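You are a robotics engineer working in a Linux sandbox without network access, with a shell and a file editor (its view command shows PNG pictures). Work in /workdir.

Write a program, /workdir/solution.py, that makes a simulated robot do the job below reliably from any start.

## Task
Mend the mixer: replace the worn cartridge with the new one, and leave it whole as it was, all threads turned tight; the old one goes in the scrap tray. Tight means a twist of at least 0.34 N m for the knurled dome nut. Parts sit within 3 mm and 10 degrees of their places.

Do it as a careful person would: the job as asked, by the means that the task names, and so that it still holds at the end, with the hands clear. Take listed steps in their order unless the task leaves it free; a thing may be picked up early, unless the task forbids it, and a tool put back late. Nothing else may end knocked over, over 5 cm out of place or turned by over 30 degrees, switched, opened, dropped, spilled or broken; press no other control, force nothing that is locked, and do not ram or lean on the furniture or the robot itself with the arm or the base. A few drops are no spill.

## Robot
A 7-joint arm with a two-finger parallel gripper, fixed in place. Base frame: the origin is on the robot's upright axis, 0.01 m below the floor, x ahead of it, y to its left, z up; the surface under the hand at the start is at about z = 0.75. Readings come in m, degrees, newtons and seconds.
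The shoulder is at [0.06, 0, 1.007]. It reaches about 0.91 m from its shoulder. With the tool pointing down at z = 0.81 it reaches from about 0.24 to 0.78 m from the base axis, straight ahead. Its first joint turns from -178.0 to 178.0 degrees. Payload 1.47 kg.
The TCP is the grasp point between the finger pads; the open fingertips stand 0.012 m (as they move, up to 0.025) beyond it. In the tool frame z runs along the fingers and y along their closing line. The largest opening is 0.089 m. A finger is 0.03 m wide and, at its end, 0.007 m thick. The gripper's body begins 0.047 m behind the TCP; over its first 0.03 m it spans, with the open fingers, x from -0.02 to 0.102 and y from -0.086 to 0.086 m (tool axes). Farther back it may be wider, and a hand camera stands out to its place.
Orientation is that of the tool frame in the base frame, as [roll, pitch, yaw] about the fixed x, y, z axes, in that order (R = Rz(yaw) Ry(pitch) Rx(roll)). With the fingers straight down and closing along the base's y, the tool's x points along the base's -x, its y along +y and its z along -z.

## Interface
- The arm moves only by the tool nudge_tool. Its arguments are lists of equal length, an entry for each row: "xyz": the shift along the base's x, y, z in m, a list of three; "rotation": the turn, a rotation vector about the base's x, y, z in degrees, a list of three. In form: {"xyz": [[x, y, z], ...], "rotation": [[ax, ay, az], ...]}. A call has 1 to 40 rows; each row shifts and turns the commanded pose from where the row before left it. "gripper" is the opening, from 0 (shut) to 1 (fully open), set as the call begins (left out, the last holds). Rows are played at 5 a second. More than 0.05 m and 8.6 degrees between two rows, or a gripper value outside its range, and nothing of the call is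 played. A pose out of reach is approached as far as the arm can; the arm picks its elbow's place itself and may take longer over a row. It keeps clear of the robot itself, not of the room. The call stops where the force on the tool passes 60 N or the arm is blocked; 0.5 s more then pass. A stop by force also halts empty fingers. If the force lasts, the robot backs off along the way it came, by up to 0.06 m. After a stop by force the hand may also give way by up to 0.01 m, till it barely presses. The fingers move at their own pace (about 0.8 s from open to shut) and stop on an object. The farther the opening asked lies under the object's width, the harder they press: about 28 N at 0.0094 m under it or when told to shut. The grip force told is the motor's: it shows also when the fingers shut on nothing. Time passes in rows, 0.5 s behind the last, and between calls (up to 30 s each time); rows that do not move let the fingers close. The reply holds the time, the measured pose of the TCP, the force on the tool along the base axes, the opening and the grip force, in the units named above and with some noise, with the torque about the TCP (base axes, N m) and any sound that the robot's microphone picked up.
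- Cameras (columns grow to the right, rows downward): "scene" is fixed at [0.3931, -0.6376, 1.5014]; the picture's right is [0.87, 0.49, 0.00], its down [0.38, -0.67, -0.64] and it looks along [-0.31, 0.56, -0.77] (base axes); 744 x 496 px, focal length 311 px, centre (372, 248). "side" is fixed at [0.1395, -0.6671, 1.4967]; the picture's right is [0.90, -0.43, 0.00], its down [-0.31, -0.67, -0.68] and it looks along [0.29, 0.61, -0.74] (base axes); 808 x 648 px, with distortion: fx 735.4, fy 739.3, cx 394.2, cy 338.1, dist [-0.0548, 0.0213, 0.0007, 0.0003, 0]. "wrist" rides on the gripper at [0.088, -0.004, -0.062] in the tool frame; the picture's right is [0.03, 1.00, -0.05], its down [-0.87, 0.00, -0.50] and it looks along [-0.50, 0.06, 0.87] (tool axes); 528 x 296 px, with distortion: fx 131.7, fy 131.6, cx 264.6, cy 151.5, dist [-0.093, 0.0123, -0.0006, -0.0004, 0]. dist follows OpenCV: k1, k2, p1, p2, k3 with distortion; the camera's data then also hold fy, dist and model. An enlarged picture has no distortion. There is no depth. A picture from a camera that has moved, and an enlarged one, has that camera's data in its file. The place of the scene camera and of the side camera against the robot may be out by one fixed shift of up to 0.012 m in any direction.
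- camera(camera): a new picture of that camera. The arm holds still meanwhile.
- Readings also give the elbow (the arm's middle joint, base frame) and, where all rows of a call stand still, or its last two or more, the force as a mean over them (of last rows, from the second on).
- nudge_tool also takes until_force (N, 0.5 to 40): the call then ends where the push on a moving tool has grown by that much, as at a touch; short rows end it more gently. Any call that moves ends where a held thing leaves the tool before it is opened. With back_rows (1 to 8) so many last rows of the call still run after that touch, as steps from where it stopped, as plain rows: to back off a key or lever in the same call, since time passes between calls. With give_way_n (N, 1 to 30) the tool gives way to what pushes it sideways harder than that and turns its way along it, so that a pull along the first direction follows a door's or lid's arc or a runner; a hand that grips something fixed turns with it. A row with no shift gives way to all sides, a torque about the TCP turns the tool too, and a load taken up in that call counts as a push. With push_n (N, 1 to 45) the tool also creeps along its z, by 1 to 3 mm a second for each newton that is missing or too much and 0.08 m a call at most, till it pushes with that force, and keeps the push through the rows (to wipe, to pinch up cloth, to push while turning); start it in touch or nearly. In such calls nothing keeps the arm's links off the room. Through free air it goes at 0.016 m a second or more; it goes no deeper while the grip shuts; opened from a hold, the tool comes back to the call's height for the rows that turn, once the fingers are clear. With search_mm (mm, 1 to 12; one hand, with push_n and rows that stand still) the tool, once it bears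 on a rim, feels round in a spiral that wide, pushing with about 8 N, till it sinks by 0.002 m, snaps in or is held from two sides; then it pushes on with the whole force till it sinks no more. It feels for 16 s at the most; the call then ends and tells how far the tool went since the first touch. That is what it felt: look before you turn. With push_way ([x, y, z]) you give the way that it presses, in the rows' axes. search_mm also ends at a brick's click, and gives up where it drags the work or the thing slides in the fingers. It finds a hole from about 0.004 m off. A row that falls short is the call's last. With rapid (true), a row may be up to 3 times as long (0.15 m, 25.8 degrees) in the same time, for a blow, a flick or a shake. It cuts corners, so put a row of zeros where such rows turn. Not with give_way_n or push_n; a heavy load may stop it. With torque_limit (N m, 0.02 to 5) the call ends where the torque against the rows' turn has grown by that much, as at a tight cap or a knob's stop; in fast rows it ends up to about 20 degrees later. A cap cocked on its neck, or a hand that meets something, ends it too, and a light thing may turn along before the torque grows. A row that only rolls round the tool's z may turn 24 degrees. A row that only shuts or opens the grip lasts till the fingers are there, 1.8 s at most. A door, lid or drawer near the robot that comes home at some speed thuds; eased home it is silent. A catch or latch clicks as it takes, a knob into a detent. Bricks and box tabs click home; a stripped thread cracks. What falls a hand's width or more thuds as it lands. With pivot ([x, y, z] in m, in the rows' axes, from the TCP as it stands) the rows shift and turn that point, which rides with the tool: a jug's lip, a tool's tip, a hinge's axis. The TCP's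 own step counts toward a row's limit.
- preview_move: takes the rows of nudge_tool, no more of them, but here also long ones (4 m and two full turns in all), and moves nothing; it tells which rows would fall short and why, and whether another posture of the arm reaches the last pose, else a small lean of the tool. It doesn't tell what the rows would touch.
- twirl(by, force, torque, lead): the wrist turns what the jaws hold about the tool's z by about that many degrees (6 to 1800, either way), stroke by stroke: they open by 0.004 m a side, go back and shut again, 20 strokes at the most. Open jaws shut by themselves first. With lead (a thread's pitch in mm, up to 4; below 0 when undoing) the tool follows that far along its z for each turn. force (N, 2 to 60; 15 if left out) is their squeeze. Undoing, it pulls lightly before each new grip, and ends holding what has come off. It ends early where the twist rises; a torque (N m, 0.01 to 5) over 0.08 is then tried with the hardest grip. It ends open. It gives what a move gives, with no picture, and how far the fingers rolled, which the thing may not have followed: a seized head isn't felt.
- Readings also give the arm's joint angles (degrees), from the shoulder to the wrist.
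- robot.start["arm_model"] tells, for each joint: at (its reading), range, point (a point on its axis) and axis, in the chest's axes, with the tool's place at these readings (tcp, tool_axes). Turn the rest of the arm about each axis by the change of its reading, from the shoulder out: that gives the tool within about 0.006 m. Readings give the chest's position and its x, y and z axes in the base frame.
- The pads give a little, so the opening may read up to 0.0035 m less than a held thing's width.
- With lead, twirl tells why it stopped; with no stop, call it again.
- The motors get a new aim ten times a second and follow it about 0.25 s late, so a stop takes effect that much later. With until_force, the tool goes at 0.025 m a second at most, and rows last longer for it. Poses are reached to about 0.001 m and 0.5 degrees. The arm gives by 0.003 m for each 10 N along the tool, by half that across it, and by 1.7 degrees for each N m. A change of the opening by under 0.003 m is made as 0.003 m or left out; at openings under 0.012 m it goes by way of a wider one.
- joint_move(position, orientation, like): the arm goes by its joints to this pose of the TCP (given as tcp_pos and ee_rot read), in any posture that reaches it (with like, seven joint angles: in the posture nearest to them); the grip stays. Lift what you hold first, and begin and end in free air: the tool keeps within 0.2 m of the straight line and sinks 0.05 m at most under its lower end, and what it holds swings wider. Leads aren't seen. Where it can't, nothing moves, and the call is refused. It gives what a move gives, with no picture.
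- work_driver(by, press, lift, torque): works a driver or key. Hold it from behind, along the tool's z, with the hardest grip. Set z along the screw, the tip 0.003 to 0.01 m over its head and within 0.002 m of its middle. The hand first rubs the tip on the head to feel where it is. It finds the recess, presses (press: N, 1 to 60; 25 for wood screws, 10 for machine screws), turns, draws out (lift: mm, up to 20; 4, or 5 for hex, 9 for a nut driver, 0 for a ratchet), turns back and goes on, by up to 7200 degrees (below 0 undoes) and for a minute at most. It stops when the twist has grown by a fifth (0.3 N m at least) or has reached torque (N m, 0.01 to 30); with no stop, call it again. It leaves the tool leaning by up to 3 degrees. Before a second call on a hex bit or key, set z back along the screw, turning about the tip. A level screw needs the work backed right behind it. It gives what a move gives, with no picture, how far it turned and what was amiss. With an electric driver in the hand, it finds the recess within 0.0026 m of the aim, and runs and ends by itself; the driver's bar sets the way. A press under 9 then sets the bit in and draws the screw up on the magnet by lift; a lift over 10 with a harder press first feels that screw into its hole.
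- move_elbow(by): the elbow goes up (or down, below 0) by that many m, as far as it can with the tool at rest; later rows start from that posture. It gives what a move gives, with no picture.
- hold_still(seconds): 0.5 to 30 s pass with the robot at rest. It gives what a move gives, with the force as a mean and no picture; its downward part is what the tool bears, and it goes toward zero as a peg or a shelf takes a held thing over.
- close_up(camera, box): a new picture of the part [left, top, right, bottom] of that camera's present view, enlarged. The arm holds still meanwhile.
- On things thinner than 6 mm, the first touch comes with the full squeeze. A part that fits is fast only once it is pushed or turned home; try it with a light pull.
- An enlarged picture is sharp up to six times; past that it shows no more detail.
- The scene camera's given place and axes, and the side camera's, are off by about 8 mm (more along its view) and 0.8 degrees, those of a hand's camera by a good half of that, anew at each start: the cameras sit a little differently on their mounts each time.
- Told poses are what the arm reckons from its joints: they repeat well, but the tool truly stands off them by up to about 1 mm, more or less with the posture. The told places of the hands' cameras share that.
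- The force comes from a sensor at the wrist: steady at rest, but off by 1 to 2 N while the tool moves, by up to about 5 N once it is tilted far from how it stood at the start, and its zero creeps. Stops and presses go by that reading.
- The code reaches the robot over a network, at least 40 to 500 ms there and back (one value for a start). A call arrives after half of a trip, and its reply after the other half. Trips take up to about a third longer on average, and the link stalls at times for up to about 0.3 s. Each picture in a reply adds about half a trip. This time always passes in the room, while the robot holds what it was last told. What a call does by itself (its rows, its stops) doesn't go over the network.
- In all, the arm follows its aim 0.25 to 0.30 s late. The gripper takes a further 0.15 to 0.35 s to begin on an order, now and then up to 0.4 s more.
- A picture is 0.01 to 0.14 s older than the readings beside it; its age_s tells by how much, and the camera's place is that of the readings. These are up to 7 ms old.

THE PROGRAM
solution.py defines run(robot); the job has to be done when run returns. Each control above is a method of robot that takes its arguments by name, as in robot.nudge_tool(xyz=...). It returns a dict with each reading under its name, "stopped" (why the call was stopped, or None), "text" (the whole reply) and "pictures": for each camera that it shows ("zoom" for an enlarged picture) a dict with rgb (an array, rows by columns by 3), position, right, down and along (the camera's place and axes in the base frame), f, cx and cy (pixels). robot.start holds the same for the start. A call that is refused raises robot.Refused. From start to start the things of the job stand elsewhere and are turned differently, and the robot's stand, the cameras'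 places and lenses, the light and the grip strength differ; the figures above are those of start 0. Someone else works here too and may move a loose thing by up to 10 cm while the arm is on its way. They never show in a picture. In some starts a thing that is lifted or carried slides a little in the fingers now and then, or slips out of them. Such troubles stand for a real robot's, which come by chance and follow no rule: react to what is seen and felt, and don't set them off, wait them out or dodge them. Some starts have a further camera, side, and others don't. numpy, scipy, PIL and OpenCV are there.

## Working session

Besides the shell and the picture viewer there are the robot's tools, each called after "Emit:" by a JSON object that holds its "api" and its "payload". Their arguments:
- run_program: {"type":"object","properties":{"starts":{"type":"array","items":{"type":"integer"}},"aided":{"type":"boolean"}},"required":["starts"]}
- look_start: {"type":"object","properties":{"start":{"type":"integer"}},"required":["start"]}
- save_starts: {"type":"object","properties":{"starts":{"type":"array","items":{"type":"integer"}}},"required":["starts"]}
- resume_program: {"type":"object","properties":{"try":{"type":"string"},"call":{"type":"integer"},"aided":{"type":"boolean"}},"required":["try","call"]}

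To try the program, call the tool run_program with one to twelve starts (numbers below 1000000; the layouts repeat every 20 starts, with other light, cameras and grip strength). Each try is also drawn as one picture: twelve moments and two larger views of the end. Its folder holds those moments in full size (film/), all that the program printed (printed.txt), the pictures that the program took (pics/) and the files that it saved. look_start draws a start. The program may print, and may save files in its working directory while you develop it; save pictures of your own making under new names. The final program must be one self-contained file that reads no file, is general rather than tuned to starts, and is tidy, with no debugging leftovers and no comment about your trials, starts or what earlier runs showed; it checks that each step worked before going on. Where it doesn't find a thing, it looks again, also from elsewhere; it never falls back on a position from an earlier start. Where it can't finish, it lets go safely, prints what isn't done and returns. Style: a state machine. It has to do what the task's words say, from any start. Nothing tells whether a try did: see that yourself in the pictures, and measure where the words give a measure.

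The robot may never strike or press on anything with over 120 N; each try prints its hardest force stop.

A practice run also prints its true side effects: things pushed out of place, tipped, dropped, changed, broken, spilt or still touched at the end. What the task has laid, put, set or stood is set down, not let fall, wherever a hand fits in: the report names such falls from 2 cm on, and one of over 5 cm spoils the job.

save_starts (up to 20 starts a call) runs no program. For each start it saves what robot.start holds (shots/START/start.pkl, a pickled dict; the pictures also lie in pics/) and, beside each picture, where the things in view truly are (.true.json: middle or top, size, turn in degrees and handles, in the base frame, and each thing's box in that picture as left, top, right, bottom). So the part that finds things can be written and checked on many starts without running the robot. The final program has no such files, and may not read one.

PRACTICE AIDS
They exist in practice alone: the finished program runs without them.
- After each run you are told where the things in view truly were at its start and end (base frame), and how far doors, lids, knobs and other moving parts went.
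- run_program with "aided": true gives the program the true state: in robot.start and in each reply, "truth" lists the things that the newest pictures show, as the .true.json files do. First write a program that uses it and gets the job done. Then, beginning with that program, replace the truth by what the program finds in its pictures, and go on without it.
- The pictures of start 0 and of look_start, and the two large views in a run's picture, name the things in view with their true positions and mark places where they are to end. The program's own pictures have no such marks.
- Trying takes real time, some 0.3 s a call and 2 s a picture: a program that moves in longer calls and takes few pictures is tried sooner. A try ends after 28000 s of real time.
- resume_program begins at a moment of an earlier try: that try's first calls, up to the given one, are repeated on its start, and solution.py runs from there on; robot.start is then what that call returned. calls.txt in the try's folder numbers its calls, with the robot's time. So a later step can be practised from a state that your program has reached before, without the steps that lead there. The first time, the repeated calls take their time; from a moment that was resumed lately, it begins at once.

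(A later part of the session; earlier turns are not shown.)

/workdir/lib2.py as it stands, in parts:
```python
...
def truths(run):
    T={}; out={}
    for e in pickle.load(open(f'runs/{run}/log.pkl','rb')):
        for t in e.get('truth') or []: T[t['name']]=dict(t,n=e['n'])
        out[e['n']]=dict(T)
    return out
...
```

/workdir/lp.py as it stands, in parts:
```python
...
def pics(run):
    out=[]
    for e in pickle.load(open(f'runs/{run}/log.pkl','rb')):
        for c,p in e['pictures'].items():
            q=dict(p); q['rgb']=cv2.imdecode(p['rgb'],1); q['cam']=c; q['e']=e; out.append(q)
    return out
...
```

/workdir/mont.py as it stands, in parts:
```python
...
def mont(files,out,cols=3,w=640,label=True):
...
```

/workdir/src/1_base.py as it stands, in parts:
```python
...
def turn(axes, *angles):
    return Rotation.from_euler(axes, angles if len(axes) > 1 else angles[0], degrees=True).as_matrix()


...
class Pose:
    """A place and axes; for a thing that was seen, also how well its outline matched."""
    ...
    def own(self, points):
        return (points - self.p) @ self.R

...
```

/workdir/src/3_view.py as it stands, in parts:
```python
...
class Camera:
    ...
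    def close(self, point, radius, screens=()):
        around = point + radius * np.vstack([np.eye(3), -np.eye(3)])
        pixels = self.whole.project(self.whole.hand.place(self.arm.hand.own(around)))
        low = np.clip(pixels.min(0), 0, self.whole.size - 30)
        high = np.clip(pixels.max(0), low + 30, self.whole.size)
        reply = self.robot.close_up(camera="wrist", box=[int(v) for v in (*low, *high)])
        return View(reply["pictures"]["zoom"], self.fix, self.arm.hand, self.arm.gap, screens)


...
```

```bash
cd /workdir && cat src/7_repair.py
```

```text
class Repair:
    """The state machine: each state is one step of the job, and checks that it worked."""

    def __init__(self, robot):
        self.robot = robot
        self.arm = Arm(robot)
        self.camera = Camera(robot, self.arm)
        self.dots = self.bench = self.heading = None
        # state: (its step, the state that follows it, the state that follows a setback)
        self.states = {
            "find the mixer": (self.find_mixer, "measure the mixer", "find the mixer"),
            "measure the mixer": (self.measure_mixer, "survey the table", "find the mixer"),
            "survey the table": (self.survey_table, "pull the lever off", "find the mixer"),
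            "pull the lever off": (self.pull_lever, "lay the lever aside", "check the lever is off"),
            "lay the lever aside": (self.lay_aside, "check the lever is off", "check the lever is off"),
            "check the lever is off": (self.check_lever, "unscrew the nut", "pull the lever off"),
            "unscrew the nut": (self.unscrew_nut, "lay the nut aside", "check the nut is off"),
            "lay the nut aside": (self.lay_aside, "check the nut is off", "check the nut is off"),
            "check the nut is off": (self.check_nut, "pull the worn cartridge", "unscrew the nut"),
            "pull the worn cartridge": (self.pull_worn, "scrap the worn cartridge", "pull the worn cartridge"),
            "scrap the worn cartridge": (self.scrap_worn, "put the new cartridge in", "pull the worn cartridge"),
            "put the new cartridge in": (self.insert_new, "start the nut", "put the new cartridge in"),
            "start the nut": (self.start_nut, "screw the nut down", "check the nut is down"),
            "screw the nut down": (self.screw_nut, "check the nut is down", "check the nut is down"),
            "check the nut is down": (self.check_down, "tighten the nut", "take the nut off again"),
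            "take the nut off again": (self.free_nut, "start the nut", "screw the nut down"),
            "tighten the nut": (self.tighten_nut, "straighten the mixer", "screw the nut down"),
            "straighten the mixer": (self.straighten, "put the lever on", "tighten the nut"),
            "put the lever on": (self.fit_lever, "inspect the mixer", "put the lever on"),
            "inspect the mixer": (self.inspect, "done", "inspect the mixer"),
        }

    def run(self, state="find the mixer"):
        setbacks = Counter()
        while state != "done" and setbacks[state] < 8:
            step, then, otherwise = self.states[state]
            try:
                step()
                state = then
            except (Setback, self.robot.Refused) as setback:
                print(f"Could not {state}: {setback}.")
                setbacks[state] += 1
                self.recover()
                state = otherwise
        while state != "done":
            print(f"Not done: {state}.")
            state = self.states[state][1]

    def recover(self):
        for _ in range(3):
            try:
                if self.bench:
                    self.bench.let_go()
                else:
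                    self.arm.back_off(0.03)
                return
            except (Setback, self.robot.Refused) as setback:
                print(f"Could not free the hand: {setback}.")

    def find_mixer(self):
        """Looks over the table for the red and the blue dot on the lever's cap."""
        start = azimuth(self.arm.hand.p)
        self.arm.swing(Pose(polar(start, 0.4, 1.12), fingers_down(start)))
        self.arm.grip(FULL_GAP)
        places = [polar(angle, radius, TABLE_HEIGHT + CAP_TOP)
                  for radius, count in ((0.39, 7), (0.56, 9), (0.64, 10)) for angle in np.linspace(-55, 75, count)]
        for place in sorted(places, key=lambda place: apart(place, polar(start / 2 + 10, 0.47, 0))):
            self.arm.move(Pose(at_height(place, 1.07), fingers_down(azimuth(place))))
            self.dots = find_dots(self.camera.close(place, 0.11), place, 0.14, 0.0008)
            if self.dots is not None:
                return
        raise Setback("the dots on its cap are nowhere to be seen")

    def measure_mixer(self):
        """Sights the dots from all round and touches the cap, which also tells how the camera truly sits."""
        views, pixels = [], []
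        for angle, *offset in LOOKOUTS:
            cap = self.dots.mean(0)
            heading = azimuth(cap) + angle
            self.arm.move(Pose(cap + turn("z", heading) @ offset, fingers_down(heading)))
            views.append(self.camera.close(cap, 0.03))
            seen = find_dots(views[-1], cap, 0.03, 0.00025)
            require(seen is not None, "the dots went out of sight")
            pixels.append(views[-1].project(seen))
            self.dots, misfit = seen, 0.0
            if len(views) > 1:
                self.camera.fix, self.dots, misfit = triangulate(views, pixels, seen)
            require(misfit < 0.0008 and abs(self.dots[0, 2] - TABLE_HEIGHT - CAP_TOP) < 0.05, "the sightings disagree")
        self.arm.grip(0.0)
        cap = self.dots.mean(0) + tip_length(0) * UP
        require(self.arm.feel(Pose(cap - 0.022 * UP, self.arm.spot.R)), "its cap is not where it was seen")
        rise = (self.arm.hand.p[2] - cap[2]) * UP
        self.camera.fix[:3] += rise @ views[-1].eye.R
        self.dots += rise
        self.arm.back_off(0.04)
        self.arm.grip(FULL_GAP)

    def survey_table(self):
        red, blue = self.dots
        scale = apart(red, blue) / DOT_SPACING
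        R = turn("z", bearing(red - blue) - 90)
        mixer = Pose((red + blue) / 2 - R @ [0.002, 0.0, CAP_TOP] * scale, R)
        views = []
        self.arm.move(Pose(at_height(self.arm.spot.p, 1.05), self.arm.spot.R))
        for heading in azimuth(mixer.p) + np.array([-35, -8, 20, 48]):
            radius = np.clip(apart(mixer.p, SHOULDER) - 0.1, 0.39, 0.48)
            self.arm.move(Pose(polar(heading, radius, 1.07), fingers_down(heading, 28)))
            views.append(self.camera.wide())
        self.bench = bench = Bench(self.arm, self.camera, mixer, scale, Table(views, mixer))
        self.heading = mixer.heading
        bench.find(bench.new)
        bench.spares = bench.new.pose.p

    def reach_round(self, part):
        bench = self.bench
        bench.find_mixer()
        bench.approach(bench.mixer, bench.home(part) @ part.grasp(0), part.width)

    def pull_off(self, part, height):
        bench = self.bench
        if part in bench.fitted:
            self.reach_round(part)
            self.arm.clasp(part.width)
            bench.detach(part)
            require(bench.pull(part, height), "it sits too tight")
        else:
            bench.pick_up(part)

    def pull_lever(self):
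        self.pull_off(self.bench.lever, 0.02)

    def pull_worn(self):
        self.pull_off(self.bench.worn, 0.026)

    def lay_aside(self):
        self.bench.park()

    def locate(self, part):
        """Looks for a part, and gives its distance from its seat."""
        bench = self.bench
        bench.find(part)
        off = part.pose.p - bench.home(part).p
        if np.linalg.norm(off) > 0.0065:
            return math.inf
        bench.attach(part)
        return off[2]

    def check_off(self, part):
        require(self.locate(part) == math.inf and not self.bench.on_mixer(part), "it is still on the mixer")

    def check_lever(self):
        self.check_off(self.bench.lever)

    def check_nut(self):
        self.check_off(self.bench.nut)

    def check_down(self):
        require(self.locate(self.bench.nut) < 0.002, "it is not")

    def grip_nut(self, wrist, tips=KNURL_GRIP):
        """Opens the fingers, turns the wrist to an angle and grips the nut with the fingertips at a height."""
        arm, bench, width = self.arm, self.bench, self.bench.nut.width
        arm.grip(width + 0.012)
        arm.roll(wrist - arm.wrist)
        place = bench.mixer.pose.p + (tips * bench.scale + tip_length(width)) * UP
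        arm.move(Pose(place, fingers_down(arm.spot.heading)), 0.005)
        arm.tare()
        arm.clasp(width)

    def stroke(self, angle, push, rate, limit):
        """Turns the gripped nut while bearing down on it; False where the twist rose to the limit."""
        self.arm.press(push)
        pieces = math.ceil(abs(angle) / rate / 8)
        free = all(self.arm.roll(angle / pieces, rate, THREAD_PITCH * angle / pieces / 360, 0, torque_limit=limit)
                   and abs(self.arm.load[5]) < limit + 0.04 for _ in range(pieces))
        self.arm.press(0.0)
        return free

    def unscrew_nut(self):
        bench, nut = self.bench, self.bench.nut
        if nut not in bench.fitted:
            bench.pick_up(nut)
            return
        self.reach_round(nut)
        self.grip_nut(-WRIST_RANGE)
        self.stroke(20, 12.0, 2.0, 1.0)
        for _ in range(9):
            self.grip_nut(-WRIST_RANGE)
            require(self.stroke(2 * WRIST_RANGE, 1.0, 15.0, 0.2), "it is still tight")
            bench.detach(nut, THREAD_LENGTH)
            if bench.pull(nut, 0.008):
                return
            bench.attach(nut)
        raise Setback("it does not come off")

    def free_nut(self):
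        bench = self.bench
        if bench.nut in bench.fitted:
            self.unscrew_nut()
            bench.park()

    def scrap_worn(self):
        bench = self.bench
        R = turn("z", -self.arm.spot.heading) @ self.arm.spot.R
        bench.find_tray()
        bench.lay([bench.tray + 0.004 * UP], [0.0], R)
        bench.find(bench.worn)
        bench.find_tray()
        require(apart(bench.worn.middle, bench.tray) < 0.035, "it is not in the tray")

    def insert_new(self):
        bench = self.bench
        bench.fetch(bench.new)
        bench.fit(bench.new, 0.017)
        self.arm.grip(0.035)
        bench.push_home(STEM_TOP)
        bench.attach(bench.new)

    def start_nut(self):
        bench = self.bench
        bench.fetch(bench.nut)
        bench.fit(bench.nut, THREAD_LENGTH + 0.002)
        bench.attach(bench.nut)
        self.stroke(min(-WRIST_RANGE - self.arm.wrist, -5), 6.0, 7.0, 0.12)

    def screw_nut(self):
        if not self.arm.holding:
            self.reach_round(self.bench.nut)
        for _ in range(7):
            self.grip_nut(WRIST_RANGE)
            if not self.stroke(-2 * WRIST_RANGE, 8.0, 7.3, 0.12):
                self.arm.grip(self.bench.nut.width + 0.02)
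                return
        raise Setback("it does not run down its thread")

    def wrench(self, tips, push):
        """Turns the nut on in small steps while holding the mixer down by it; gives the twist that was twice felt."""
        arm, twists = self.arm, [0.0, 0.0]
        self.reach_round(self.bench.nut)
        lowest = arm.spot.p[2] + 0.002
        self.grip_nut(12, tips)
        arm.press(push)
        while len(twists) < 14 and sorted(twists)[-2] < 1.5 * TIGHT and arm.hand.p[2] > lowest:
            arm.roll(-2.0, settle=0)
            if arm.hand.p[2] > lowest:
                twists.append(arm.load[5])
            if arm.load[2] < push - 2:
                arm.lean(push)
        arm.press(0.0)
        arm.grip(self.bench.nut.width + 0.02)
        return sorted(twists)[-2]

    def tighten_nut(self):
        for tips, push in HOLDS:
            reached = self.wrench(tips, push)
            if reached > 1.2 * TIGHT:
                print(f"The nut is tightened to {reached:.2f} N m.")
                return
            require(reached > 0.12, "it has not reached its seat")
        raise Setback("the twist stays too low")

    def straighten(self):
        """Turns the mixer back by its tight nut, if it has turned along."""
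        self.bench.find_mixer()
        off = wrap(self.heading - self.bench.mixer.pose.heading)
        if abs(off) > 15:
            self.reach_round(self.bench.nut)
            self.grip_nut(-off / 2)
            self.stroke(off, -4.0, 2.0, TIGHT)
            self.arm.grip(self.bench.nut.width + 0.02)
            self.tighten_nut()

    def fit_lever(self):
        arm, bench = self.arm, self.bench
        bench.fetch(bench.lever)
        arm.sounds.clear()
        bench.fit(bench.lever, 0.007)
        arm.press(12.0)
        arm.press(0.0)
        arm.grip(bench.lever.width + 0.022)
        bench.push_home(CAP_TOP, lambda: any("snap" in sound for sound in arm.sounds))
        bench.attach(bench.lever)

    def inspect(self):
        self.arm.back_off(0.03)
        self.arm.grip(FULL_GAP)
        self.bench.find_mixer()
        self.arm.move(self.arm.spot.shifted(0.1 * UP))
        print("The mixer is mended, and the worn cartridge lies in the scrap tray.")


def run(robot):
    Repair(robot).run()
```

```bash
cd /workdir && cat dev/spy.py | head -80; ls runs/021_start17 runs/021_start17/pics | head -60; head -60 runs/021_start17/trace.txt
```

```text
# ---- development only: trace of the calls against the truth
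_TR=[]; _STACK=[]; _G={}
_NAMES={'lever':'mixer lever','nut':'knurled dome nut','mixer':'mixer body'}
def _say(t): _TR.append(f"{_G['robot'].n:4d} {'  '*len(_STACK)}{t}")
def _err(th,pose=None):
    r=_G['robot']; t=r.T.get(_NAMES.get(th.name,th.name)); pose=pose or th.pose
    if pose is None: return ''
    out=f"{th.name} m{pose.match:.2f} at {np.round(pose.p*1000,1)} h{pose.heading:.1f} tilt{math.degrees(math.acos(np.clip(pose.R[2,2],-1,1))):.0f}"
    if t:
        c=pose.place(np.array({'lever':[-32.5,0,18],'nut':[0,0,16],'mixer':[-32.5,0,46.5]}.get(th.name,[-1,0,34]))*th.shape.mm)
        out+=f" ERR {np.round((c-t['centre'])*1000,1)} yaw{wrap(pose.heading-t['yaw']-90):.0f} truetilt{t['tilt']}"
    return out
def _wrap(cls,name,after=None,quiet=False):
    f=getattr(cls,name)
    def g(self,*a,**k):
        r=_G['robot']
        if not quiet: _say(name+' '+' '.join(x.name if isinstance(x,Thing) else f'{x:.4g}' for x in a if isinstance(x,(Thing,int,float))))
        _STACK.append(name); r.tag=name
        try:
            out=f(self,*a,**k)
            if after: _say(('' if not quiet else name+' ')+'= '+after(self,out,*a))
            return out
        except Setback as e:
            if not getattr(e,'said',0): e.said=1; _say(f'!! {name}: {e} gap {_G["arm"].gap} F {_G["arm"].load.round(1)}')
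            raise
        finally:
            _STACK.pop(); r.tag=_STACK[-1] if _STACK else ''
    setattr(cls,name,g)
def _st(a): return f"p{np.round(a.hand.p*1000,1)} w{wrap(a.hand.heading-azimuth(a.hand.p)):.0f} lean{math.degrees(math.acos(min(1,-a.hand.R[2,2]))):.1f} F{a.load[:3].round(1)} T{a.load[3:].round(2)} gap{a.gap*1000:.1f}"
for _n in 'find_mixer survey_table pull_lever pull_worn lay_aside check_off unscrew_nut free_nut scrap_worn insert_new start_nut screw_nut tighten_nut straighten check_down fit_lever inspect recover'.split():
    if hasattr(Repair,_n): _wrap(Repair,_n)
_wrap(Repair,'measure_mixer',lambda s,o:f"fix {np.round(s.camera.fix*1000,1)} s {apart(*s.dots)/.008:.3f}")
_wrap(Repair,'stroke',lambda s,o,*a:f"{a[0]:.0f} {o} {_yaws()} {_st(s.arm)}",True)
_wrap(Repair,'wrench',lambda s,o,*a:f'{o:.2f}')
_wrap(Repair,'locate',lambda s,o,*a:f"{o*1000:.1f}",True)
def _yaws():
    T=_G['robot'].T
    return f"yaws {wrap(T['knurled dome nut']['yaw']-T['mixer body']['yaw']):.0f}/{T['mixer body']['yaw']:.0f}" if T else ''
_roll=Arm.roll
def _rl(self,angle,*a,**k):
    o=_roll(self,angle,*a,**k)
    if angle==-2: _say(f"twist {self.load[5]:.2f} {_yaws()} z{self.hand.p[2]*1000:.1f} F{self.load[2]:.0f}")
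    return o
Arm.roll=_rl
_wrap(Bench,'find_mixer',lambda s,o,*a:_err(s.mixer),True)
_wrap(Bench,'find_tray',lambda s,o,*a:f"{s.tray.round(3)} {_G['robot'].T.get('fct scrap',{}).get('top')}",True)
_wrap(Bench,'find'); _wrap(Bench,'examine',lambda s,o,p,*a:f"{o} first {best_of(a[0]).match:.2f} "+(_err(p) if o else f"{np.round(a[1],3)} m{_G['last'].match:.2f}"),True)
_wrap(Bench,'approach',lambda s,o,t,*a:f"{t.name} m{_G['last'].match:.2f} d{np.round((_G['last'].p-t.pose.p)*1000,1)} {_st(s.arm)}",True)
_wrap(Bench,'pull',lambda s,o,*a:f"{o} {_st(s.arm)}",True)
_wrap(Bench,'lay',lambda s,o,*a:_st(s.arm)); _wrap(Bench,'fit',lambda s,o,p,*a:f"over seat {(p.pose.p[2]-s.home(p).p[2])*1000:.1f} {_st(s.arm)}")
_wrap(Bench,'check_hold',lambda s,o:f"slide {(s.held.p[2]-s.carried.grasp(0).p[2])*1000:.1f} "+_err(s.carried,_G['last']),True)
_wrap(Bench,'push_home',lambda s,o,top,*a:f"over {(s.arm.hand.p[2]-s.table.z-top*s.scale-.0244)*1000:.1f} {s.arm.sounds}")
_wrap(Arm,'press',lambda s,o,f:f"{f} {o} {_st(s)}",True); _wrap(Arm,'feel',lambda s,o,*a:f"{o} {_st(s)}",True)
_refine=Shape.refine
def _ref(self,*a): _G['last']=_refine(self,*a); return _G['last']
Shape.refine=_ref
_init=Repair.__init__
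def _ini(self,robot):
    _G['robot']=robot; _G['job']=self; _init(self,robot); _G['arm']=a=self.arm
    def extra():
        b=self.bench; d=dict(aim_p=a.aim.p,aim_R=a.aim.R,p=a.hand.p,R=a.hand.R,gap=a.gap,fix=self.camera.fix.copy(),stack=list(_STACK))
        if b: d.update(s=b.scale,stage=len(b.fitted),mixer=(b.mixer.pose.p,b.mixer.pose.R),carried=b.carried and (b.carried.name,b.held.p,b.held.R))
        return d
    robot.extra=extra
Repair.__init__=_ini
_run0=run
def run(robot):
    np.set_printoptions(suppress=True,linewidth=200)
    try: _run0(robot)
    finally:
        open('trace.txt','w').write('\n'.join(_TR)+'\n'); print('calls',robot.n,'wall',round(robot.log[-1]['wall']))
runs/021_start17:
calls.txt
film
film.png
log.pkl
pics
printed.txt
solution.py
trace.txt

runs/021_start17/pics:
000_scene.json
000_scene.png
000_side.json
000_side.png
000_wrist.json
000_wrist.png
001_wrist.json
001_wrist.png
006_zoom.json
006_zoom.png
008_zoom.json
008_zoom.png
011_zoom.json
011_zoom.png
013_zoom.json
013_zoom.png
016_zoom.json
016_zoom.png
018_zoom.json
018_zoom.png
021_zoom.json
021_zoom.png
023_zoom.json
023_zoom.png
025_zoom.json
025_zoom.png
028_zoom.json
028_zoom.png
030_zoom.json
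030_zoom.png
036_zoom.json
036_zoom.png
039_zoom.json
039_zoom.png
041_zoom.json
041_zoom.png
043_zoom.json
043_zoom.png
046_zoom.json
046_zoom.png
052_zoom.json
052_zoom.png
054_zoom.json
054_zoom.png
056_zoom.json
056_zoom.png
059_zoom.json
059_zoom.png
061_zoom.json
   1 find_mixer 
  21 measure_mixer 
  25   !! measure_mixer: the dots went out of sight gap 0.0888 F [-0.4  0.3  0.  -0.   0.   0. ]
  25 recover 
  26 find_mixer 
  34 measure_mixer 
  38   !! measure_mixer: the dots went out of sight gap 0.0888 F [-0.4  0.1  0.  -0.  -0.   0. ]
  38 recover 
  39 find_mixer 
  47 measure_mixer 
  51   !! measure_mixer: the dots went out of sight gap 0.0888 F [-0.3  0.2  0.   0.  -0.  -0. ]
  51 recover 
  52 find_mixer 
  60 measure_mixer 
  64   !! measure_mixer: the dots went out of sight gap 0.0888 F [-0.6  0.2 -0.1 -0.  -0.  -0. ]
  64 recover 
  65 find_mixer 
  73 measure_mixer 
  77   !! measure_mixer: the dots went out of sight gap 0.0888 F [-0.4  0.3 -0.1  0.   0.   0. ]
  77 recover 
  78 find_mixer 
  86 measure_mixer 
  90   !! measure_mixer: the dots went out of sight gap 0.0888 F [-0.5  0.2  0.1 -0.  -0.   0. ]
  90 recover 
  91 find_mixer 
  99 measure_mixer 
 103   !! measure_mixer: the dots went out of sight gap 0.0888 F [-0.6  0.   0.   0.  -0.  -0. ]
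 103 recover 
 104 find_mixer 
 112 measure_mixer 
 116   !! measure_mixer: the dots went out of sight gap 0.0888 F [-0.4  0.   0.   0.   0.  -0. ]
 116 recover 
 117 find_mixer 
```

```bash
cd /workdir && cat lib2.py lc.py moved.py tw.sh sub.py mk.sh; cat dev/proxy.py
```

```text
import glob,pickle,os,time,sys
for f in sorted(glob.glob('/workdir/src/*.py')): exec(compile(open(f).read(),f,'exec'))
from lp import pics
from mont import mont
np.set_printoptions(suppress=True,linewidth=200,precision=2)
def truths(run):
    T={}; out={}
    for e in pickle.load(open(f'runs/{run}/log.pkl','rb')):
        for t in e.get('truth') or []: T[t['name']]=dict(t,n=e['n'])
        out[e['n']]=dict(T)
    return out
RUNS=[f'015_start{i}' for i in range(1,13)]
CAL=pickle.load(open('/workdir/cal.pkl','rb'))
def frame(run):
    C=CAL[run]; s=np.linalg.norm(C['dots'][0]-C['dots'][1])/.008; h=C['h']; c=C['dots'].mean(0)-turn('z',h)@[.002*s,0,.1472*s]
    return C['fix'],s,c,h
def mkview(p,fix=None):
    x=p['e']['extra']; return View(p,x['fix'] if fix is None else fix,Pose(x['p'],x['R']),x['gap'])
def draw(v,shape,pose,text='',k=1):
    im=cv2.resize(np.ascontiguousarray(v.picture['rgb'][:,:,::-1]),None,fx=k,fy=k,interpolation=cv2.INTER_CUBIC)
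    pts=pose.place(shape.points[shape.outline(pose.own(v.eye.p))]); pts=pts[v.shows(pts)]
    for q in v.project(pts): cv2.circle(im,tuple(int(round(((a+.5)*k-.5)*8)) for a in q),5,(255,0,255),-1,cv2.LINE_AA,3)
    cv2.putText(im,text,(3,18),0,.6,(0,255,255),2); return im
import pickle,sys,numpy as np
np.set_printoptions(suppress=True,linewidth=200)
L=pickle.load(open(f'runs/{sys.argv[1]}/log.pkl','rb'))
a,b=int(sys.argv[2]),int(sys.argv[3])
for e in L:
    if a<=e['n']<=b:
        k=e['args']; s=''
        if e['call']=='nudge_tool':
            s=f"n{len(k['xyz'])} d{np.round(np.sum(k['xyz'],0)*1000,1)} r{np.sum(k['rotation'],0)[2]:.1f} "+' '.join(f'{x}={y}' for x,y in k.items() if x not in('xyz','rotation'))
        else: s=e['call']+' '+' '.join(f'{x}={y}' for x,y in k.items() if x not in('box','camera'))
        T={t['name']:t for t in e.get('truth') or []}
        tt=' '.join(f"{n[:7]}:{T[n]['yaw']}" for n in('mixer body','knurled dome nut') if n in T)
        if 'tcp_pos' in e: print(e['n'],f"t{e['t']:.1f}",s,'|',np.round(np.array(e['tcp_pos'])*1000,1),e['ee_rot'][2],'F',e['contact_force'],'T',e['wrist_torque'],f"g{e['finger_gap']*1000:.1f}",(e['stopped'] or '')[:30],e.get('heard',''),tt)
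import pickle,sys,numpy as np
np.set_printoptions(suppress=True,linewidth=200)
def go(run,names=('mixer leaflet','white spares tray','scrap tray','mixer body')):
    L=pickle.load(open(f'runs/{run}/log.pkl','rb')); last={}
    for e in L:
        for t in e.get('truth') or []:
            n=t['name']
            if n in ('new cartridge','worn cartridge','knurled dome nut','mixer lever','fct scrap'): continue
            c=np.array(t.get('centre') or t['top']); y=t.get('yaw',0)
            if n in last and (np.linalg.norm(c-last[n][0])>0.004 or abs((y-last[n][1]+180)%360-180)>3):
                print(run,e['n'],'(since',last[n][2],')',n,np.round((c-last[n][0])*1000),y-last[n][1],e.get('extra',{}).get('stack'),e.get('tcp_pos'),e.get('ee_rot'))
                last[n]=(c,y,e['n'])
            if n not in last: last[n]=(c,y,e['n'])
            last[n]=last[n][:2]+(e['n'],)
for r in sys.argv[1:]: go(r.replace('runs/',''))
for d in "$@"; do echo -n "${d#runs/}: "; grep "stroke = .* False\|twist \|straighten\|stroke = [0-9]\{1,2\} \|locate = -\?[0-9]" $d/trace.txt | sed -E 's/^ *[0-9]+ +//; s/ p\[.*//; s/twist //; s/ yaws//; s/ z([0-9.]+) F/ \1 /; s/!!.*/FAIL/' | tr '\n' '|'; echo; done
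def sub(f,*pairs):
    s=open(f).read()
    for a,b in pairs:
        assert s.count(a)==1,(f,a,s.count(a)); s=s.replace(a,b)
    open(f,'w').write(s)
def cut(f,a,b,new):
    s=open(f).read(); i=s.index(a); j=s.index(b,i+1) if b else len(s); open(f,'w').write(s[:i]+new+s[j:])
#!/bin/sh
# mk.sh [extra files]: dev build with spy + proxy;  mk.sh final: plain build
cd /workdir
if [ "$1" = final ]; then cat src/*.py > solution.py; else cat src/*.py "$@" dev/spy.py dev/proxy.py > solution.py; fi
python3 -c "import solution" && python3 -m pyflakes solution.py 2>/dev/null; wc -l src/*.py | tail -1


import pickle as _pk, time as _time
class _Proxy:
    def __init__(s,r):
        s._r=r; s.start=r.start; s.Refused=r.Refused; s.n=0; s.log=[]; s.tag=''; s.T={}; s.extra=None; s.t0=_time.time()
        s._keep('start',{},r.start)
    def _keep(s,name,k,r):
        for t in r.get('truth') or []: s.T[t['name']]=t
        e={a:b for a,b in r.items() if a!='pictures'}; e.update(n=s.n,call=name,args=k,tag=s.tag,wall=_time.time()-s.t0,pictures={})
        if s.extra: e['extra']=s.extra()
        for c,p in r['pictures'].items():
            q=dict(p); q['rgb']=cv2.imencode('.png',np.ascontiguousarray(p['rgb']))[1]; e['pictures'][c]=q
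        s.log.append(e)
    def __getattr__(s,name):
        f=getattr(s._r,name)
        def g(**k):
            s.n+=1
            try: r=f(**k)
            except s.Refused as e:
                print(s.n,name,'REFUSED',e); raise
            s._keep(name,k,r); return r
        return g
    def save(s): _pk.dump(s.log,open('log.pkl','wb'))
_run=run
def run(robot):
    p=_Proxy(robot)
    try: _run(p)
    finally: p.save()
```

```bash
cd /workdir && cat lp.py mont.py; python3 lc.py 021_start17 0 40; cat > t_17.py <<'E'
from lib2 import *
run='021_start17'
P=[p for p in pics(run) if p['e']['n']<=38 and p['e']['call']=='close_up']
ims=[]
for p in P:
    im=np.ascontiguousarray(p['rgb'][:,:,::-1]); cv2.putText(im,str(p['e']['n']),(3,18),0,.6,(0,255,255),2); ims.append(im)
print([ (p['e']['n'],p['rgb'].shape) for p in P])
T=truths(run)[25]
for k,v in T.items(): print(k,v.get('centre'),v.get('yaw'))
mont(ims[6:14],'/workdir/m.png')
E
python3 t_17.py
```

```text
import pickle,sys,cv2,numpy as np
from mont import mont
def pics(run):
    out=[]
    for e in pickle.load(open(f'runs/{run}/log.pkl','rb')):
        for c,p in e['pictures'].items():
            q=dict(p); q['rgb']=cv2.imdecode(p['rgb'],1); q['cam']=c; q['e']=e; out.append(q)
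    return out
if __name__=='__main__':
    run,out,cols,w=sys.argv[1:5]; tags=sys.argv[5:]
    ims=[]
    for r in run.split(','):
      for p in pics(r):
        e=p['e']
        if e['tag'] in tags or str(e['n']) in tags or not tags:
            im=np.ascontiguousarray(p['rgb'][:,:,::-1]); cv2.putText(im,f"{r[4:]} {e['n']} {e['tag']} f{p['f']:.0f}",(3,14),0,0.5,(0,255,255),1); ims.append(im)
    mont(ims,out,int(cols),int(w))
import sys,cv2,numpy as np
def mont(files,out,cols=3,w=640,label=True):
    ims=[]
    for f in files:
        im=cv2.imread(f) if isinstance(f,str) else f
        h=int(im.shape[0]*w/im.shape[1])
        im=cv2.resize(im,(w,h),interpolation=cv2.INTER_AREA if w<im.shape[1] else cv2.INTER_CUBIC)
        if label and isinstance(f,str): cv2.putText(im,f[-34:],(3,14),0,0.45,(0,255,255),1)
        ims.append(im)
    H=max(i.shape[0] for i in ims)
    rows=(len(ims)+cols-1)//cols
    M=np.zeros((rows*H,cols*w,3),np.uint8)
    for k,i in enumerate(ims):
        M[k//cols*H:k//cols*H+i.shape[0],k%cols*w:k%cols*w+w]=i
    cv2.imwrite(out,M)
if __name__=='__main__':
    mont(sys.argv[4:],sys.argv[1],int(sys.argv[2]),int(sys.argv[3]))
0 t0.0 start  | [ 381.5   88.5 1086.9] 180.0 F [0.1, 0.0, 0.0] T [0.0, 0.01, 0.0] g88.8   mixer b:-82.0 knurled:43.0
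2 t3.9 joint_move position=[0.4456553099872993, 0.10616017086742141, 1.12] orientation=[180.0, 0.0, 15.39074759638947] like=[15.390747596389478, 0, 0, 100, 0, 80, 0.0] | [ 446.2  106.4 1120.3] 15.2 F [-0.2, -0.2, 0.2] T [0.01, -0.03, 0.0] g88.8   mixer b:-82.0 knurled:43.0
3 t5.2 n3 d[0. 0. 0.] r0.0 gripper=1.0 | [ 446.   106.3 1120.2] 15.3 F [-0.1, -0.1, 0.2] T [0.01, -0.02, -0.01] g88.8   mixer b:-82.0 knurled:43.0
4 t6.7 n4 d[ -1.9 -38.6 -50.2] r-5.2  | [ 443.6   67.3 1070.1] 10.2 F [-0.1, -0.1, 0.2] T [0.02, -0.02, 0.0] g88.8   mixer b:-82.0 knurled:43.0
6 t9.1 n7 d[167.9  29.9  -0.1] r0.0  | [ 611.8   97.5 1069. ] 10.2 F [-0.2, -0.1, 0.0] T [0.02, -0.03, 0.0] g88.8   mixer b:-82.0 knurled:43.0
8 t11.3 n6 d[-49.6 150.2   1. ] r16.2  | [ 562.1  247.8 1070.9] 26.4 F [-0.2, 0.0, 0.1] T [-0.01, -0.02, 0.0] g88.8   mixer b:-82.0 knurled:43.0
10 t13.7 n7 d[-170.2  -43.1   -0.9] r5.4  | [ 391.4  204.6 1069.4] 32.0 F [0.0, 0.1, 0.3] T [-0.01, 0.0, 0.0] g88.8   mixer b:-82.0 knurled:43.0
12 t16.7 n10 d[271.3 -17.8   0.6] r-14.5  | [ 663.3  186.4 1070.7] 17.2 F [-0.1, 0.1, 0.2] T [-0.01, -0.02, -0.01] g88.8   mixer b:-82.0 knurled:43.0
14 t19.1 n7 d[-66.3 144.8  -0.7] r14.5  | [ 596.5  331.8 1069.6] 32.0 F [0.1, 0.0, 0.1] T [0.01, 0.0, 0.01] g88.8   mixer b:-82.0 knurled:43.0
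16 t22.1 n10 d[  93.7 -301.2    0.4] r-28.9  | [ 690.6   30.3 1069.9] 3.0 F [-0.1, 0.1, -0.2] T [-0.02, -0.01, -0.01] g88.8   mixer b:-82.0 knurled:43.0
18 t24.1 n5 d[-73.9 -91.3   0.1] r-9.0  | [ 616.4  -61.4 1070.4] -5.9 F [-0.1, 0.0, 0.1] T [0.01, -0.02, 0.0] g88.8   mixer b:-82.0 knurled:43.0
20 t26.5 n7 d[-174.5  -17.5   -0.4] r-5.4  | [ 441.9  -78.9 1070.1] -11.5 F [0.1, -0.1, 0.0] T [0.02, 0.02, 0.02] g88.8   mixer b:-82.0 knurled:43.0
22 t28.5 n5 d[ -3.7 -73.7 -37.9] r-10.3  | [ 438.  -152.5 1031.7] -21.9 F [0.0, 0.0, 0.0] T [0.0, -0.01, 0.01] g88.8   mixer b:-82.0 knurled:43.0
24 t30.5 n5 d[-75.4  33.9 -19.5] r0.6  | [ 363.3 -118.6 1012.1] -21.4 F [0.0, 0.2, 0.1] T [-0.03, 0.0, 0.0] g88.8   mixer b:-82.0 knurled:43.0
26 t32.5 n5 d[ 0.  0. 30.] r0.0  | [ 362.8 -118.6 1042.7] -21.4 F [0.0, 0.1, 0.1] T [-0.01, -0.01, -0.01] g88.8   mixer b:-82.0 knurled:43.0
27 t33.9 joint_move position=[0.43244990801024574, -0.14588031403571713, 1.12] orientation=[180.0, 0.0, -21.38916967111246] like=[-21.389169671112466, 0, 0, 100, 0, 80, 0.0] | [ 432.5 -146.4 1120.5] -21.5 F [-0.1, -0.1, 0.0] T [0.0, -0.03, -0.01] g88.8   mixer b:-82.0 knurled:43.0
28 t35.1 n3 d[0. 0. 0.] r0.0 gripper=1.0 | [ 432.6 -146.1 1119.9] -21.5 F [0.1, 0.0, 0.0] T [0.0, 0.01, -0.01] g88.8   mixer b:-82.0 knurled:43.0
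29 t37.5 n8 d[184.1  85.1 -49.9] r15.2  | [ 616.7  -60.2 1069.5] -6.1 F [0.0, 0.1, 0.1] T [-0.01, -0.01, 0.0] g88.8   mixer b:-82.0 knurled:43.0
31 t40.1 n8 d[-172.6  127.9    0.5] r16.2  | [ 444.    67.2 1070.5] 10.0 F [0.0, 0.0, 0.1] T [0.0, -0.01, 0.0] g88.8   mixer b:-82.0 knurled:43.0
33 t42.3 n6 d[  -2.1 -146.1   -0.5] r-21.7  | [ 441.8  -79.3 1070.3] -11.6 F [-0.1, -0.1, 0.1] T [0.01, -0.01, 0.0] g88.8   mixer b:-82.0 knurled:43.0
35 t44.3 n5 d[ -4.  -73.6 -38.1] r-10.4  | [ 437.7 -152.5 1031.9] -21.7 F [0.0, 0.1, 0.1] T [-0.01, -0.01, 0.0] g88.8   mixer b:-82.0 knurled:43.0
37 t46.3 n5 d[-74.9  33.9 -19.7] r0.7  | [ 362.8 -118.8 1012.3] -21.2 F [-0.1, 0.0, 0.1] T [-0.01, -0.02, 0.0] g88.8   mixer b:-82.0 knurled:43.0
39 t48.2 n5 d[ 0.  0. 30.] r0.0  | [ 362.8 -118.7 1042.3] -21.2 F [-0.1, 0.1, 0.0] T [-0.02, -0.03, 0.0] g88.8   mixer b:-82.0 knurled:43.0
40 t49.6 joint_move position=[0.4324081281914958, -0.14598693796674556, 1.12] orientation=[180.0, 0.0, -21.40557306855031] like=[-21.40557306855031, 0, 0, 100, 0, 80, 0.0] | [ 432.6 -145.8 1120. ] -21.3 F [-0.2, 0.0, 0.1] T [-0.01, -0.04, 0.0] g88.8   mixer b:-82.0 knurled:43.0
[(5, (296, 528, 3)), (7, (296, 528, 3)), (9, (296, 528, 3)), (11, (296, 528, 3)), (13, (296, 528, 3)), (15, (296, 528, 3)), (17, (296, 528, 3)), (19, (296, 528, 3)), (21, (296, 528, 3)), (23, (296, 528, 3)), (25, (296, 528, 3)), (30, (296, 528, 3)), (32, (296, 528, 3)), (34, (296, 528, 3)), (36, (296, 528, 3)), (38, (296, 528, 3))]
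mixer body [0.405, -0.156, 0.794] -82.0
new cartridge [0.474, 0.215, 0.786] -63.0
knurled dome nut [0.438, -0.152, 0.851] 43.0
mixer lever [0.405, -0.156, 0.887] -82.0
fct scrap None -74.0
white spares tray [0.498, 0.22, 0.753] -99.0
mixer leaflet [0.775, -0.05, 0.873] -84.0
green t-shirt [0.625, 0.398, 0.782] None
white guest towel [1.106, 0.049, 0.903] None
scrap tray [0.532, -0.32, 0.758] -74.0
```

View /workdir/m.png

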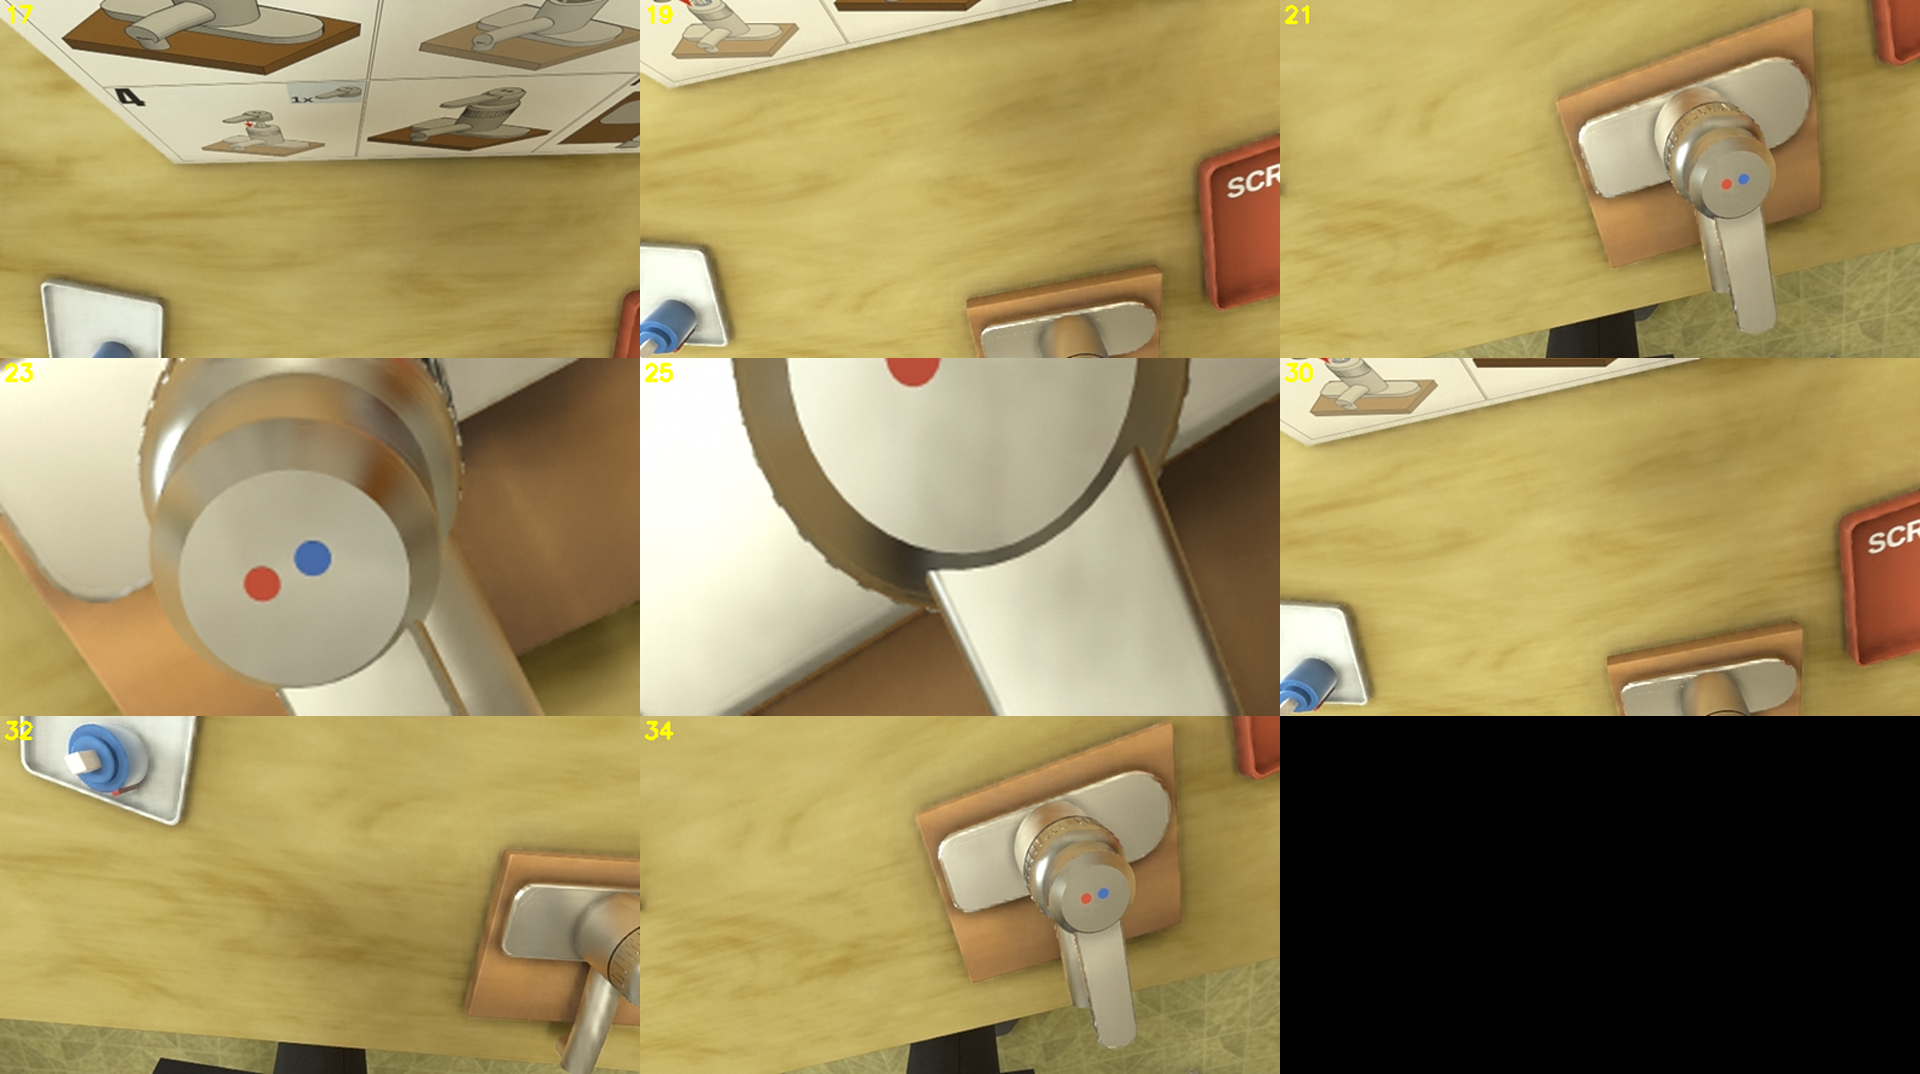

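```bash
cd /workdir && cat > t_17.py <<'E'
from lib2 import *
import glob
for run in sorted(glob.glob('runs/021_*'))+sorted(glob.glob('runs/020_*')):
    run=run[5:]
    L=pickle.load(open(f'runs/{run}/log.pkl','rb'))
    e=L[0]; p=e['pictures']['wrist']; H=Pose(np.array(e['tcp_pos']),turn('xyz',*e['ee_rot']))
    print(run,H.own(np.array(p['position']))*1000,np.array(p['along'])@H.R,np.array(p['right'])@H.R,round(p['f']),p['cx'],p['cy'],cv2.imdecode(p['rgb'],1).shape,p.get('dist'))
L=pickle.load(open(f'runs/021_start17/log.pkl','rb'))
for e in L[:40]:
    if e['call']=='close_up': p=e['pictures']['zoom']; print(e['n'],e['args'],p['f'],p['cx'],p['cy'])
E
python3 t_17.py; ls shots | head -30
```

```text
021_start10 [ 90.71  -6.24 -58.95] [-0.59 -0.06  0.81] [0.02 1.   0.09] 143 271.3 151.8 (296, 528, 3) [-0.11  0.02  0.   -0.    0.  ]
021_start11 [ 87.    -5.55 -62.45] [-0.58 -0.05  0.81] [0.05 0.99 0.09] 156 272.9 146.1 (296, 528, 3) [-0.11  0.02  0.   -0.    0.  ]
021_start12 [ 88.38  -3.75 -62.86] [-0.55 -0.01  0.83] [-0.01  1.    0.  ] 154 260.4 145.4 (296, 528, 3) [-0.07  0.02  0.   -0.    0.  ]
021_start13 [ 87.7   2.  -63. ] [-0.48 -0.05  0.88] [-0.01  1.    0.06] 156 264.8 147.9 (296, 528, 3) [-0.08  0.03 -0.   -0.    0.  ]
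021_start14 [ 91.91  -5.61 -60.23] [-0.45  0.02  0.89] [-0.02  1.   -0.04] 171 248.2 153.1 (296, 528, 3) [-0.07  0.03 -0.   -0.    0.  ]
021_start15 [ 87.7   -5.71 -60.59] [-0.45  0.06  0.89] [-0.01  1.   -0.07] 165 272.7 150.2 (296, 528, 3) [-0.14  0.03  0.    0.    0.  ]
021_start16 [ 87.2  -2.1 -60. ] [-0.52 -0.06  0.85] [-0.07  1.    0.03] 132 279.8 144.7 (296, 528, 3) [-0.08  0.01  0.   -0.    0.  ]
021_start17 [ 84.    1.1 -60.9] [-0.58  0.01  0.81] [0.03 1.   0.01] 217 267.6 145.3 (296, 528, 3) [-0.09  0.    0.   -0.    0.  ]
021_start18 [ 84.21   5.15 -63.  ] [-0.58  0.01  0.81] [-0.    1.   -0.01] 153 255.9 143.9 (296, 528, 3) [-0.14  0.01 -0.    0.    0.  ]
021_start4 [ 92.5   -1.59 -62.26] [-0.55 -0.06  0.83] [-0.07  1.    0.02] 149 272.0 150.9 (296, 528, 3) [-0.1   0.02  0.    0.    0.  ]
021_start7 [ 86.01   3.05 -59.29] [-0.57  0.05  0.82] [ 0.04  1.   -0.03] 164 271.2 141.8 (296, 528, 3) [-0.1   0.03 -0.   -0.    0.  ]
021_start8 [ 86.6   1.7 -63.3] [-0.46  0.06  0.89] [-0.05  0.99 -0.09] 173 266.5 144.3 (296, 528, 3) [-0.14  0.04 -0.   -0.    0.  ]
020_start0 [ 87.21  -4.99 -61.56] [-0.5   0.05  0.87] [ 0.03  1.   -0.05] 132 264.6 151.5 (296, 528, 3) [-0.09  0.01 -0.   -0.    0.  ]
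020_start12 [ 88.38  -3.75 -62.86] [-0.55 -0.01  0.83] [-0.01  1.    0.  ] 154 260.4 145.4 (296, 528, 3) [-0.07  0.02  0.   -0.    0.  ]
020_start2 [ 89.52  -6.75 -61.53] [-0.57 -0.    0.82] [0. 1. 0.] 176 279.1 139.6 (296, 528, 3) [-0.13  0.04 -0.   -0.    0.  ]
020_start3 [ 91.6    1.8  -59.06] [-0.44  0.06  0.9 ] [ 0.06  1.   -0.04] 186 248.2 145.2 (296, 528, 3) [-0.09  0.04 -0.   -0.    0.  ]
020_start4 [ 92.5   -1.59 -62.26] [-0.55 -0.06  0.83] [-0.07  1.    0.02] 149 272.0 150.9 (296, 528, 3) [-0.1   0.02  0.    0.    0.  ]
020_start5 [ 90.4   4.8 -59.8] [-0.51  0.03  0.86] [ 0.02  1.   -0.02] 168 253.9 142.8 (296, 528, 3) [-0.11  0.03  0.   -0.    0.  ]
020_start6 [ 89.41  -4.94 -59.91] [-0.57  0.02  0.82] [0.07 1.   0.02] 180 264.7 149.8 (296, 528, 3) [-0.11  0.05  0.   -0.    0.  ]
020_start9 [ 85.19  -6.45 -58.6 ] [-0.52  0.05  0.85] [ 0.04  1.   -0.03] 152 266.2 149.9 (296, 528, 3) [-0.1   0.02  0.    0.    0.  ]
5 {'camera': 'wrist', 'box': [168, 0, 356, 156]} 386.4 274.6 276.7
7 {'camera': 'wrist', 'box': [168, 0, 356, 157]} 383.7 274.5 274.8
9 {'camera': 'wrist', 'box': [172, 0, 343, 150]} 401.5 284.0 287.1
11 {'camera': 'wrist', 'box': [175, 0, 338, 147]} 410.3 286.4 293.0
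13 {'camera': 'wrist', 'box': [166, 0, 352, 149]} 403.2 281.3 289.3
15 {'camera': 'wrist', 'box': [174, 0, 339, 141]} 426.7 287.3 304.7
17 {'camera': 'wrist', 'box': [168, 0, 363, 153]} 393.5 267.7 281.9
19 {'camera': 'wrist', 'box': [173, 0, 364, 157]} 383.2 261.6 274.8
21 {'camera': 'wrist', 'box': [176, 0, 365, 157]} 383.2 257.8 274.8
23 {'camera': 'wrist', 'box': [238, 66, 296, 120]} 1167.3 267.0 433.0
25 {'camera': 'wrist', 'box': [231, 0, 309, 44]} 1207.9 249.1 861.4
30 {'camera': 'wrist', 'box': [173, 0, 364, 157]} 383.2 261.6 274.8
32 {'camera': 'wrist', 'box': [168, 0, 356, 156]} 386.4 274.6 276.7
34 {'camera': 'wrist', 'box': [176, 0, 365, 157]} 383.2 257.8 274.8
36 {'camera': 'wrist', 'box': [238, 66, 296, 120]} 1167.3 267.0 433.0
38 {'camera': 'wrist', 'box': [231, 0, 309, 43]} 1207.9 249.1 864.0
0
1
10
11
12
13
14
15
16
17
18
19
2
3
4
5
6
7
8
9
```

Emit:
{"api": "save_starts", "payload": {"starts": [20,21,22,23,24,25,26,27,28,29,30,31,32,33,34,35,36,37,38,39]}}

```text
shots/20: start.pkl, pics/000_scene.true.json, pics/000_wrist.true.json, pics/000_side.true.json
shots/21: start.pkl, pics/000_scene.true.json, pics/000_wrist.true.json, pics/000_side.true.json
shots/22: start.pkl, pics/000_scene.true.json, pics/000_wrist.true.json, pics/000_side.true.json
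shots/23: start.pkl, pics/000_scene.true.json, pics/000_wrist.true.json, pics/000_side.true.json
shots/24: start.pkl, pics/000_scene.true.json, pics/000_wrist.true.json, pics/000_side.true.json
shots/25: start.pkl, pics/000_scene.true.json, pics/000_wrist.true.json, pics/000_side.true.json
shots/26: start.pkl, pics/000_scene.true.json, pics/000_wrist.true.json, pics/000_side.true.json
shots/27: start.pkl, pics/000_scene.true.json, pics/000_wrist.true.json, pics/000_side.true.json
shots/28: start.pkl, pics/000_scene.true.json, pics/000_wrist.true.json, pics/000_side.true.json
shots/29: start.pkl, pics/000_scene.true.json, pics/000_wrist.true.json, pics/000_side.true.json
shots/30: start.pkl, pics/000_scene.true.json, pics/000_wrist.true.json, pics/000_side.true.json
shots/31: start.pkl, pics/000_scene.true.json, pics/000_wrist.true.json, pics/000_side.true.json
shots/32: start.pkl, pics/000_scene.true.json, pics/000_wrist.true.json, pics/000_side.true.json
shots/33: start.pkl, pics/000_scene.true.json, pics/000_wrist.true.json, pics/000_side.true.json
shots/34: start.pkl, pics/000_scene.true.json, pics/000_wrist.true.json, pics/000_side.true.json
shots/35: start.pkl, pics/000_scene.true.json, pics/000_wrist.true.json, pics/000_side.true.json
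shots/36: start.pkl, pics/000_scene.true.json, pics/000_wrist.true.json, pics/000_side.true.json
shots/37: start.pkl, pics/000_scene.true.json, pics/000_wrist.true.json, pics/000_side.true.json
shots/38: start.pkl, pics/000_scene.true.json, pics/000_wrist.true.json, pics/000_side.true.json
shots/39: start.pkl, pics/000_scene.true.json, pics/000_wrist.true.json, pics/000_side.true.json
```

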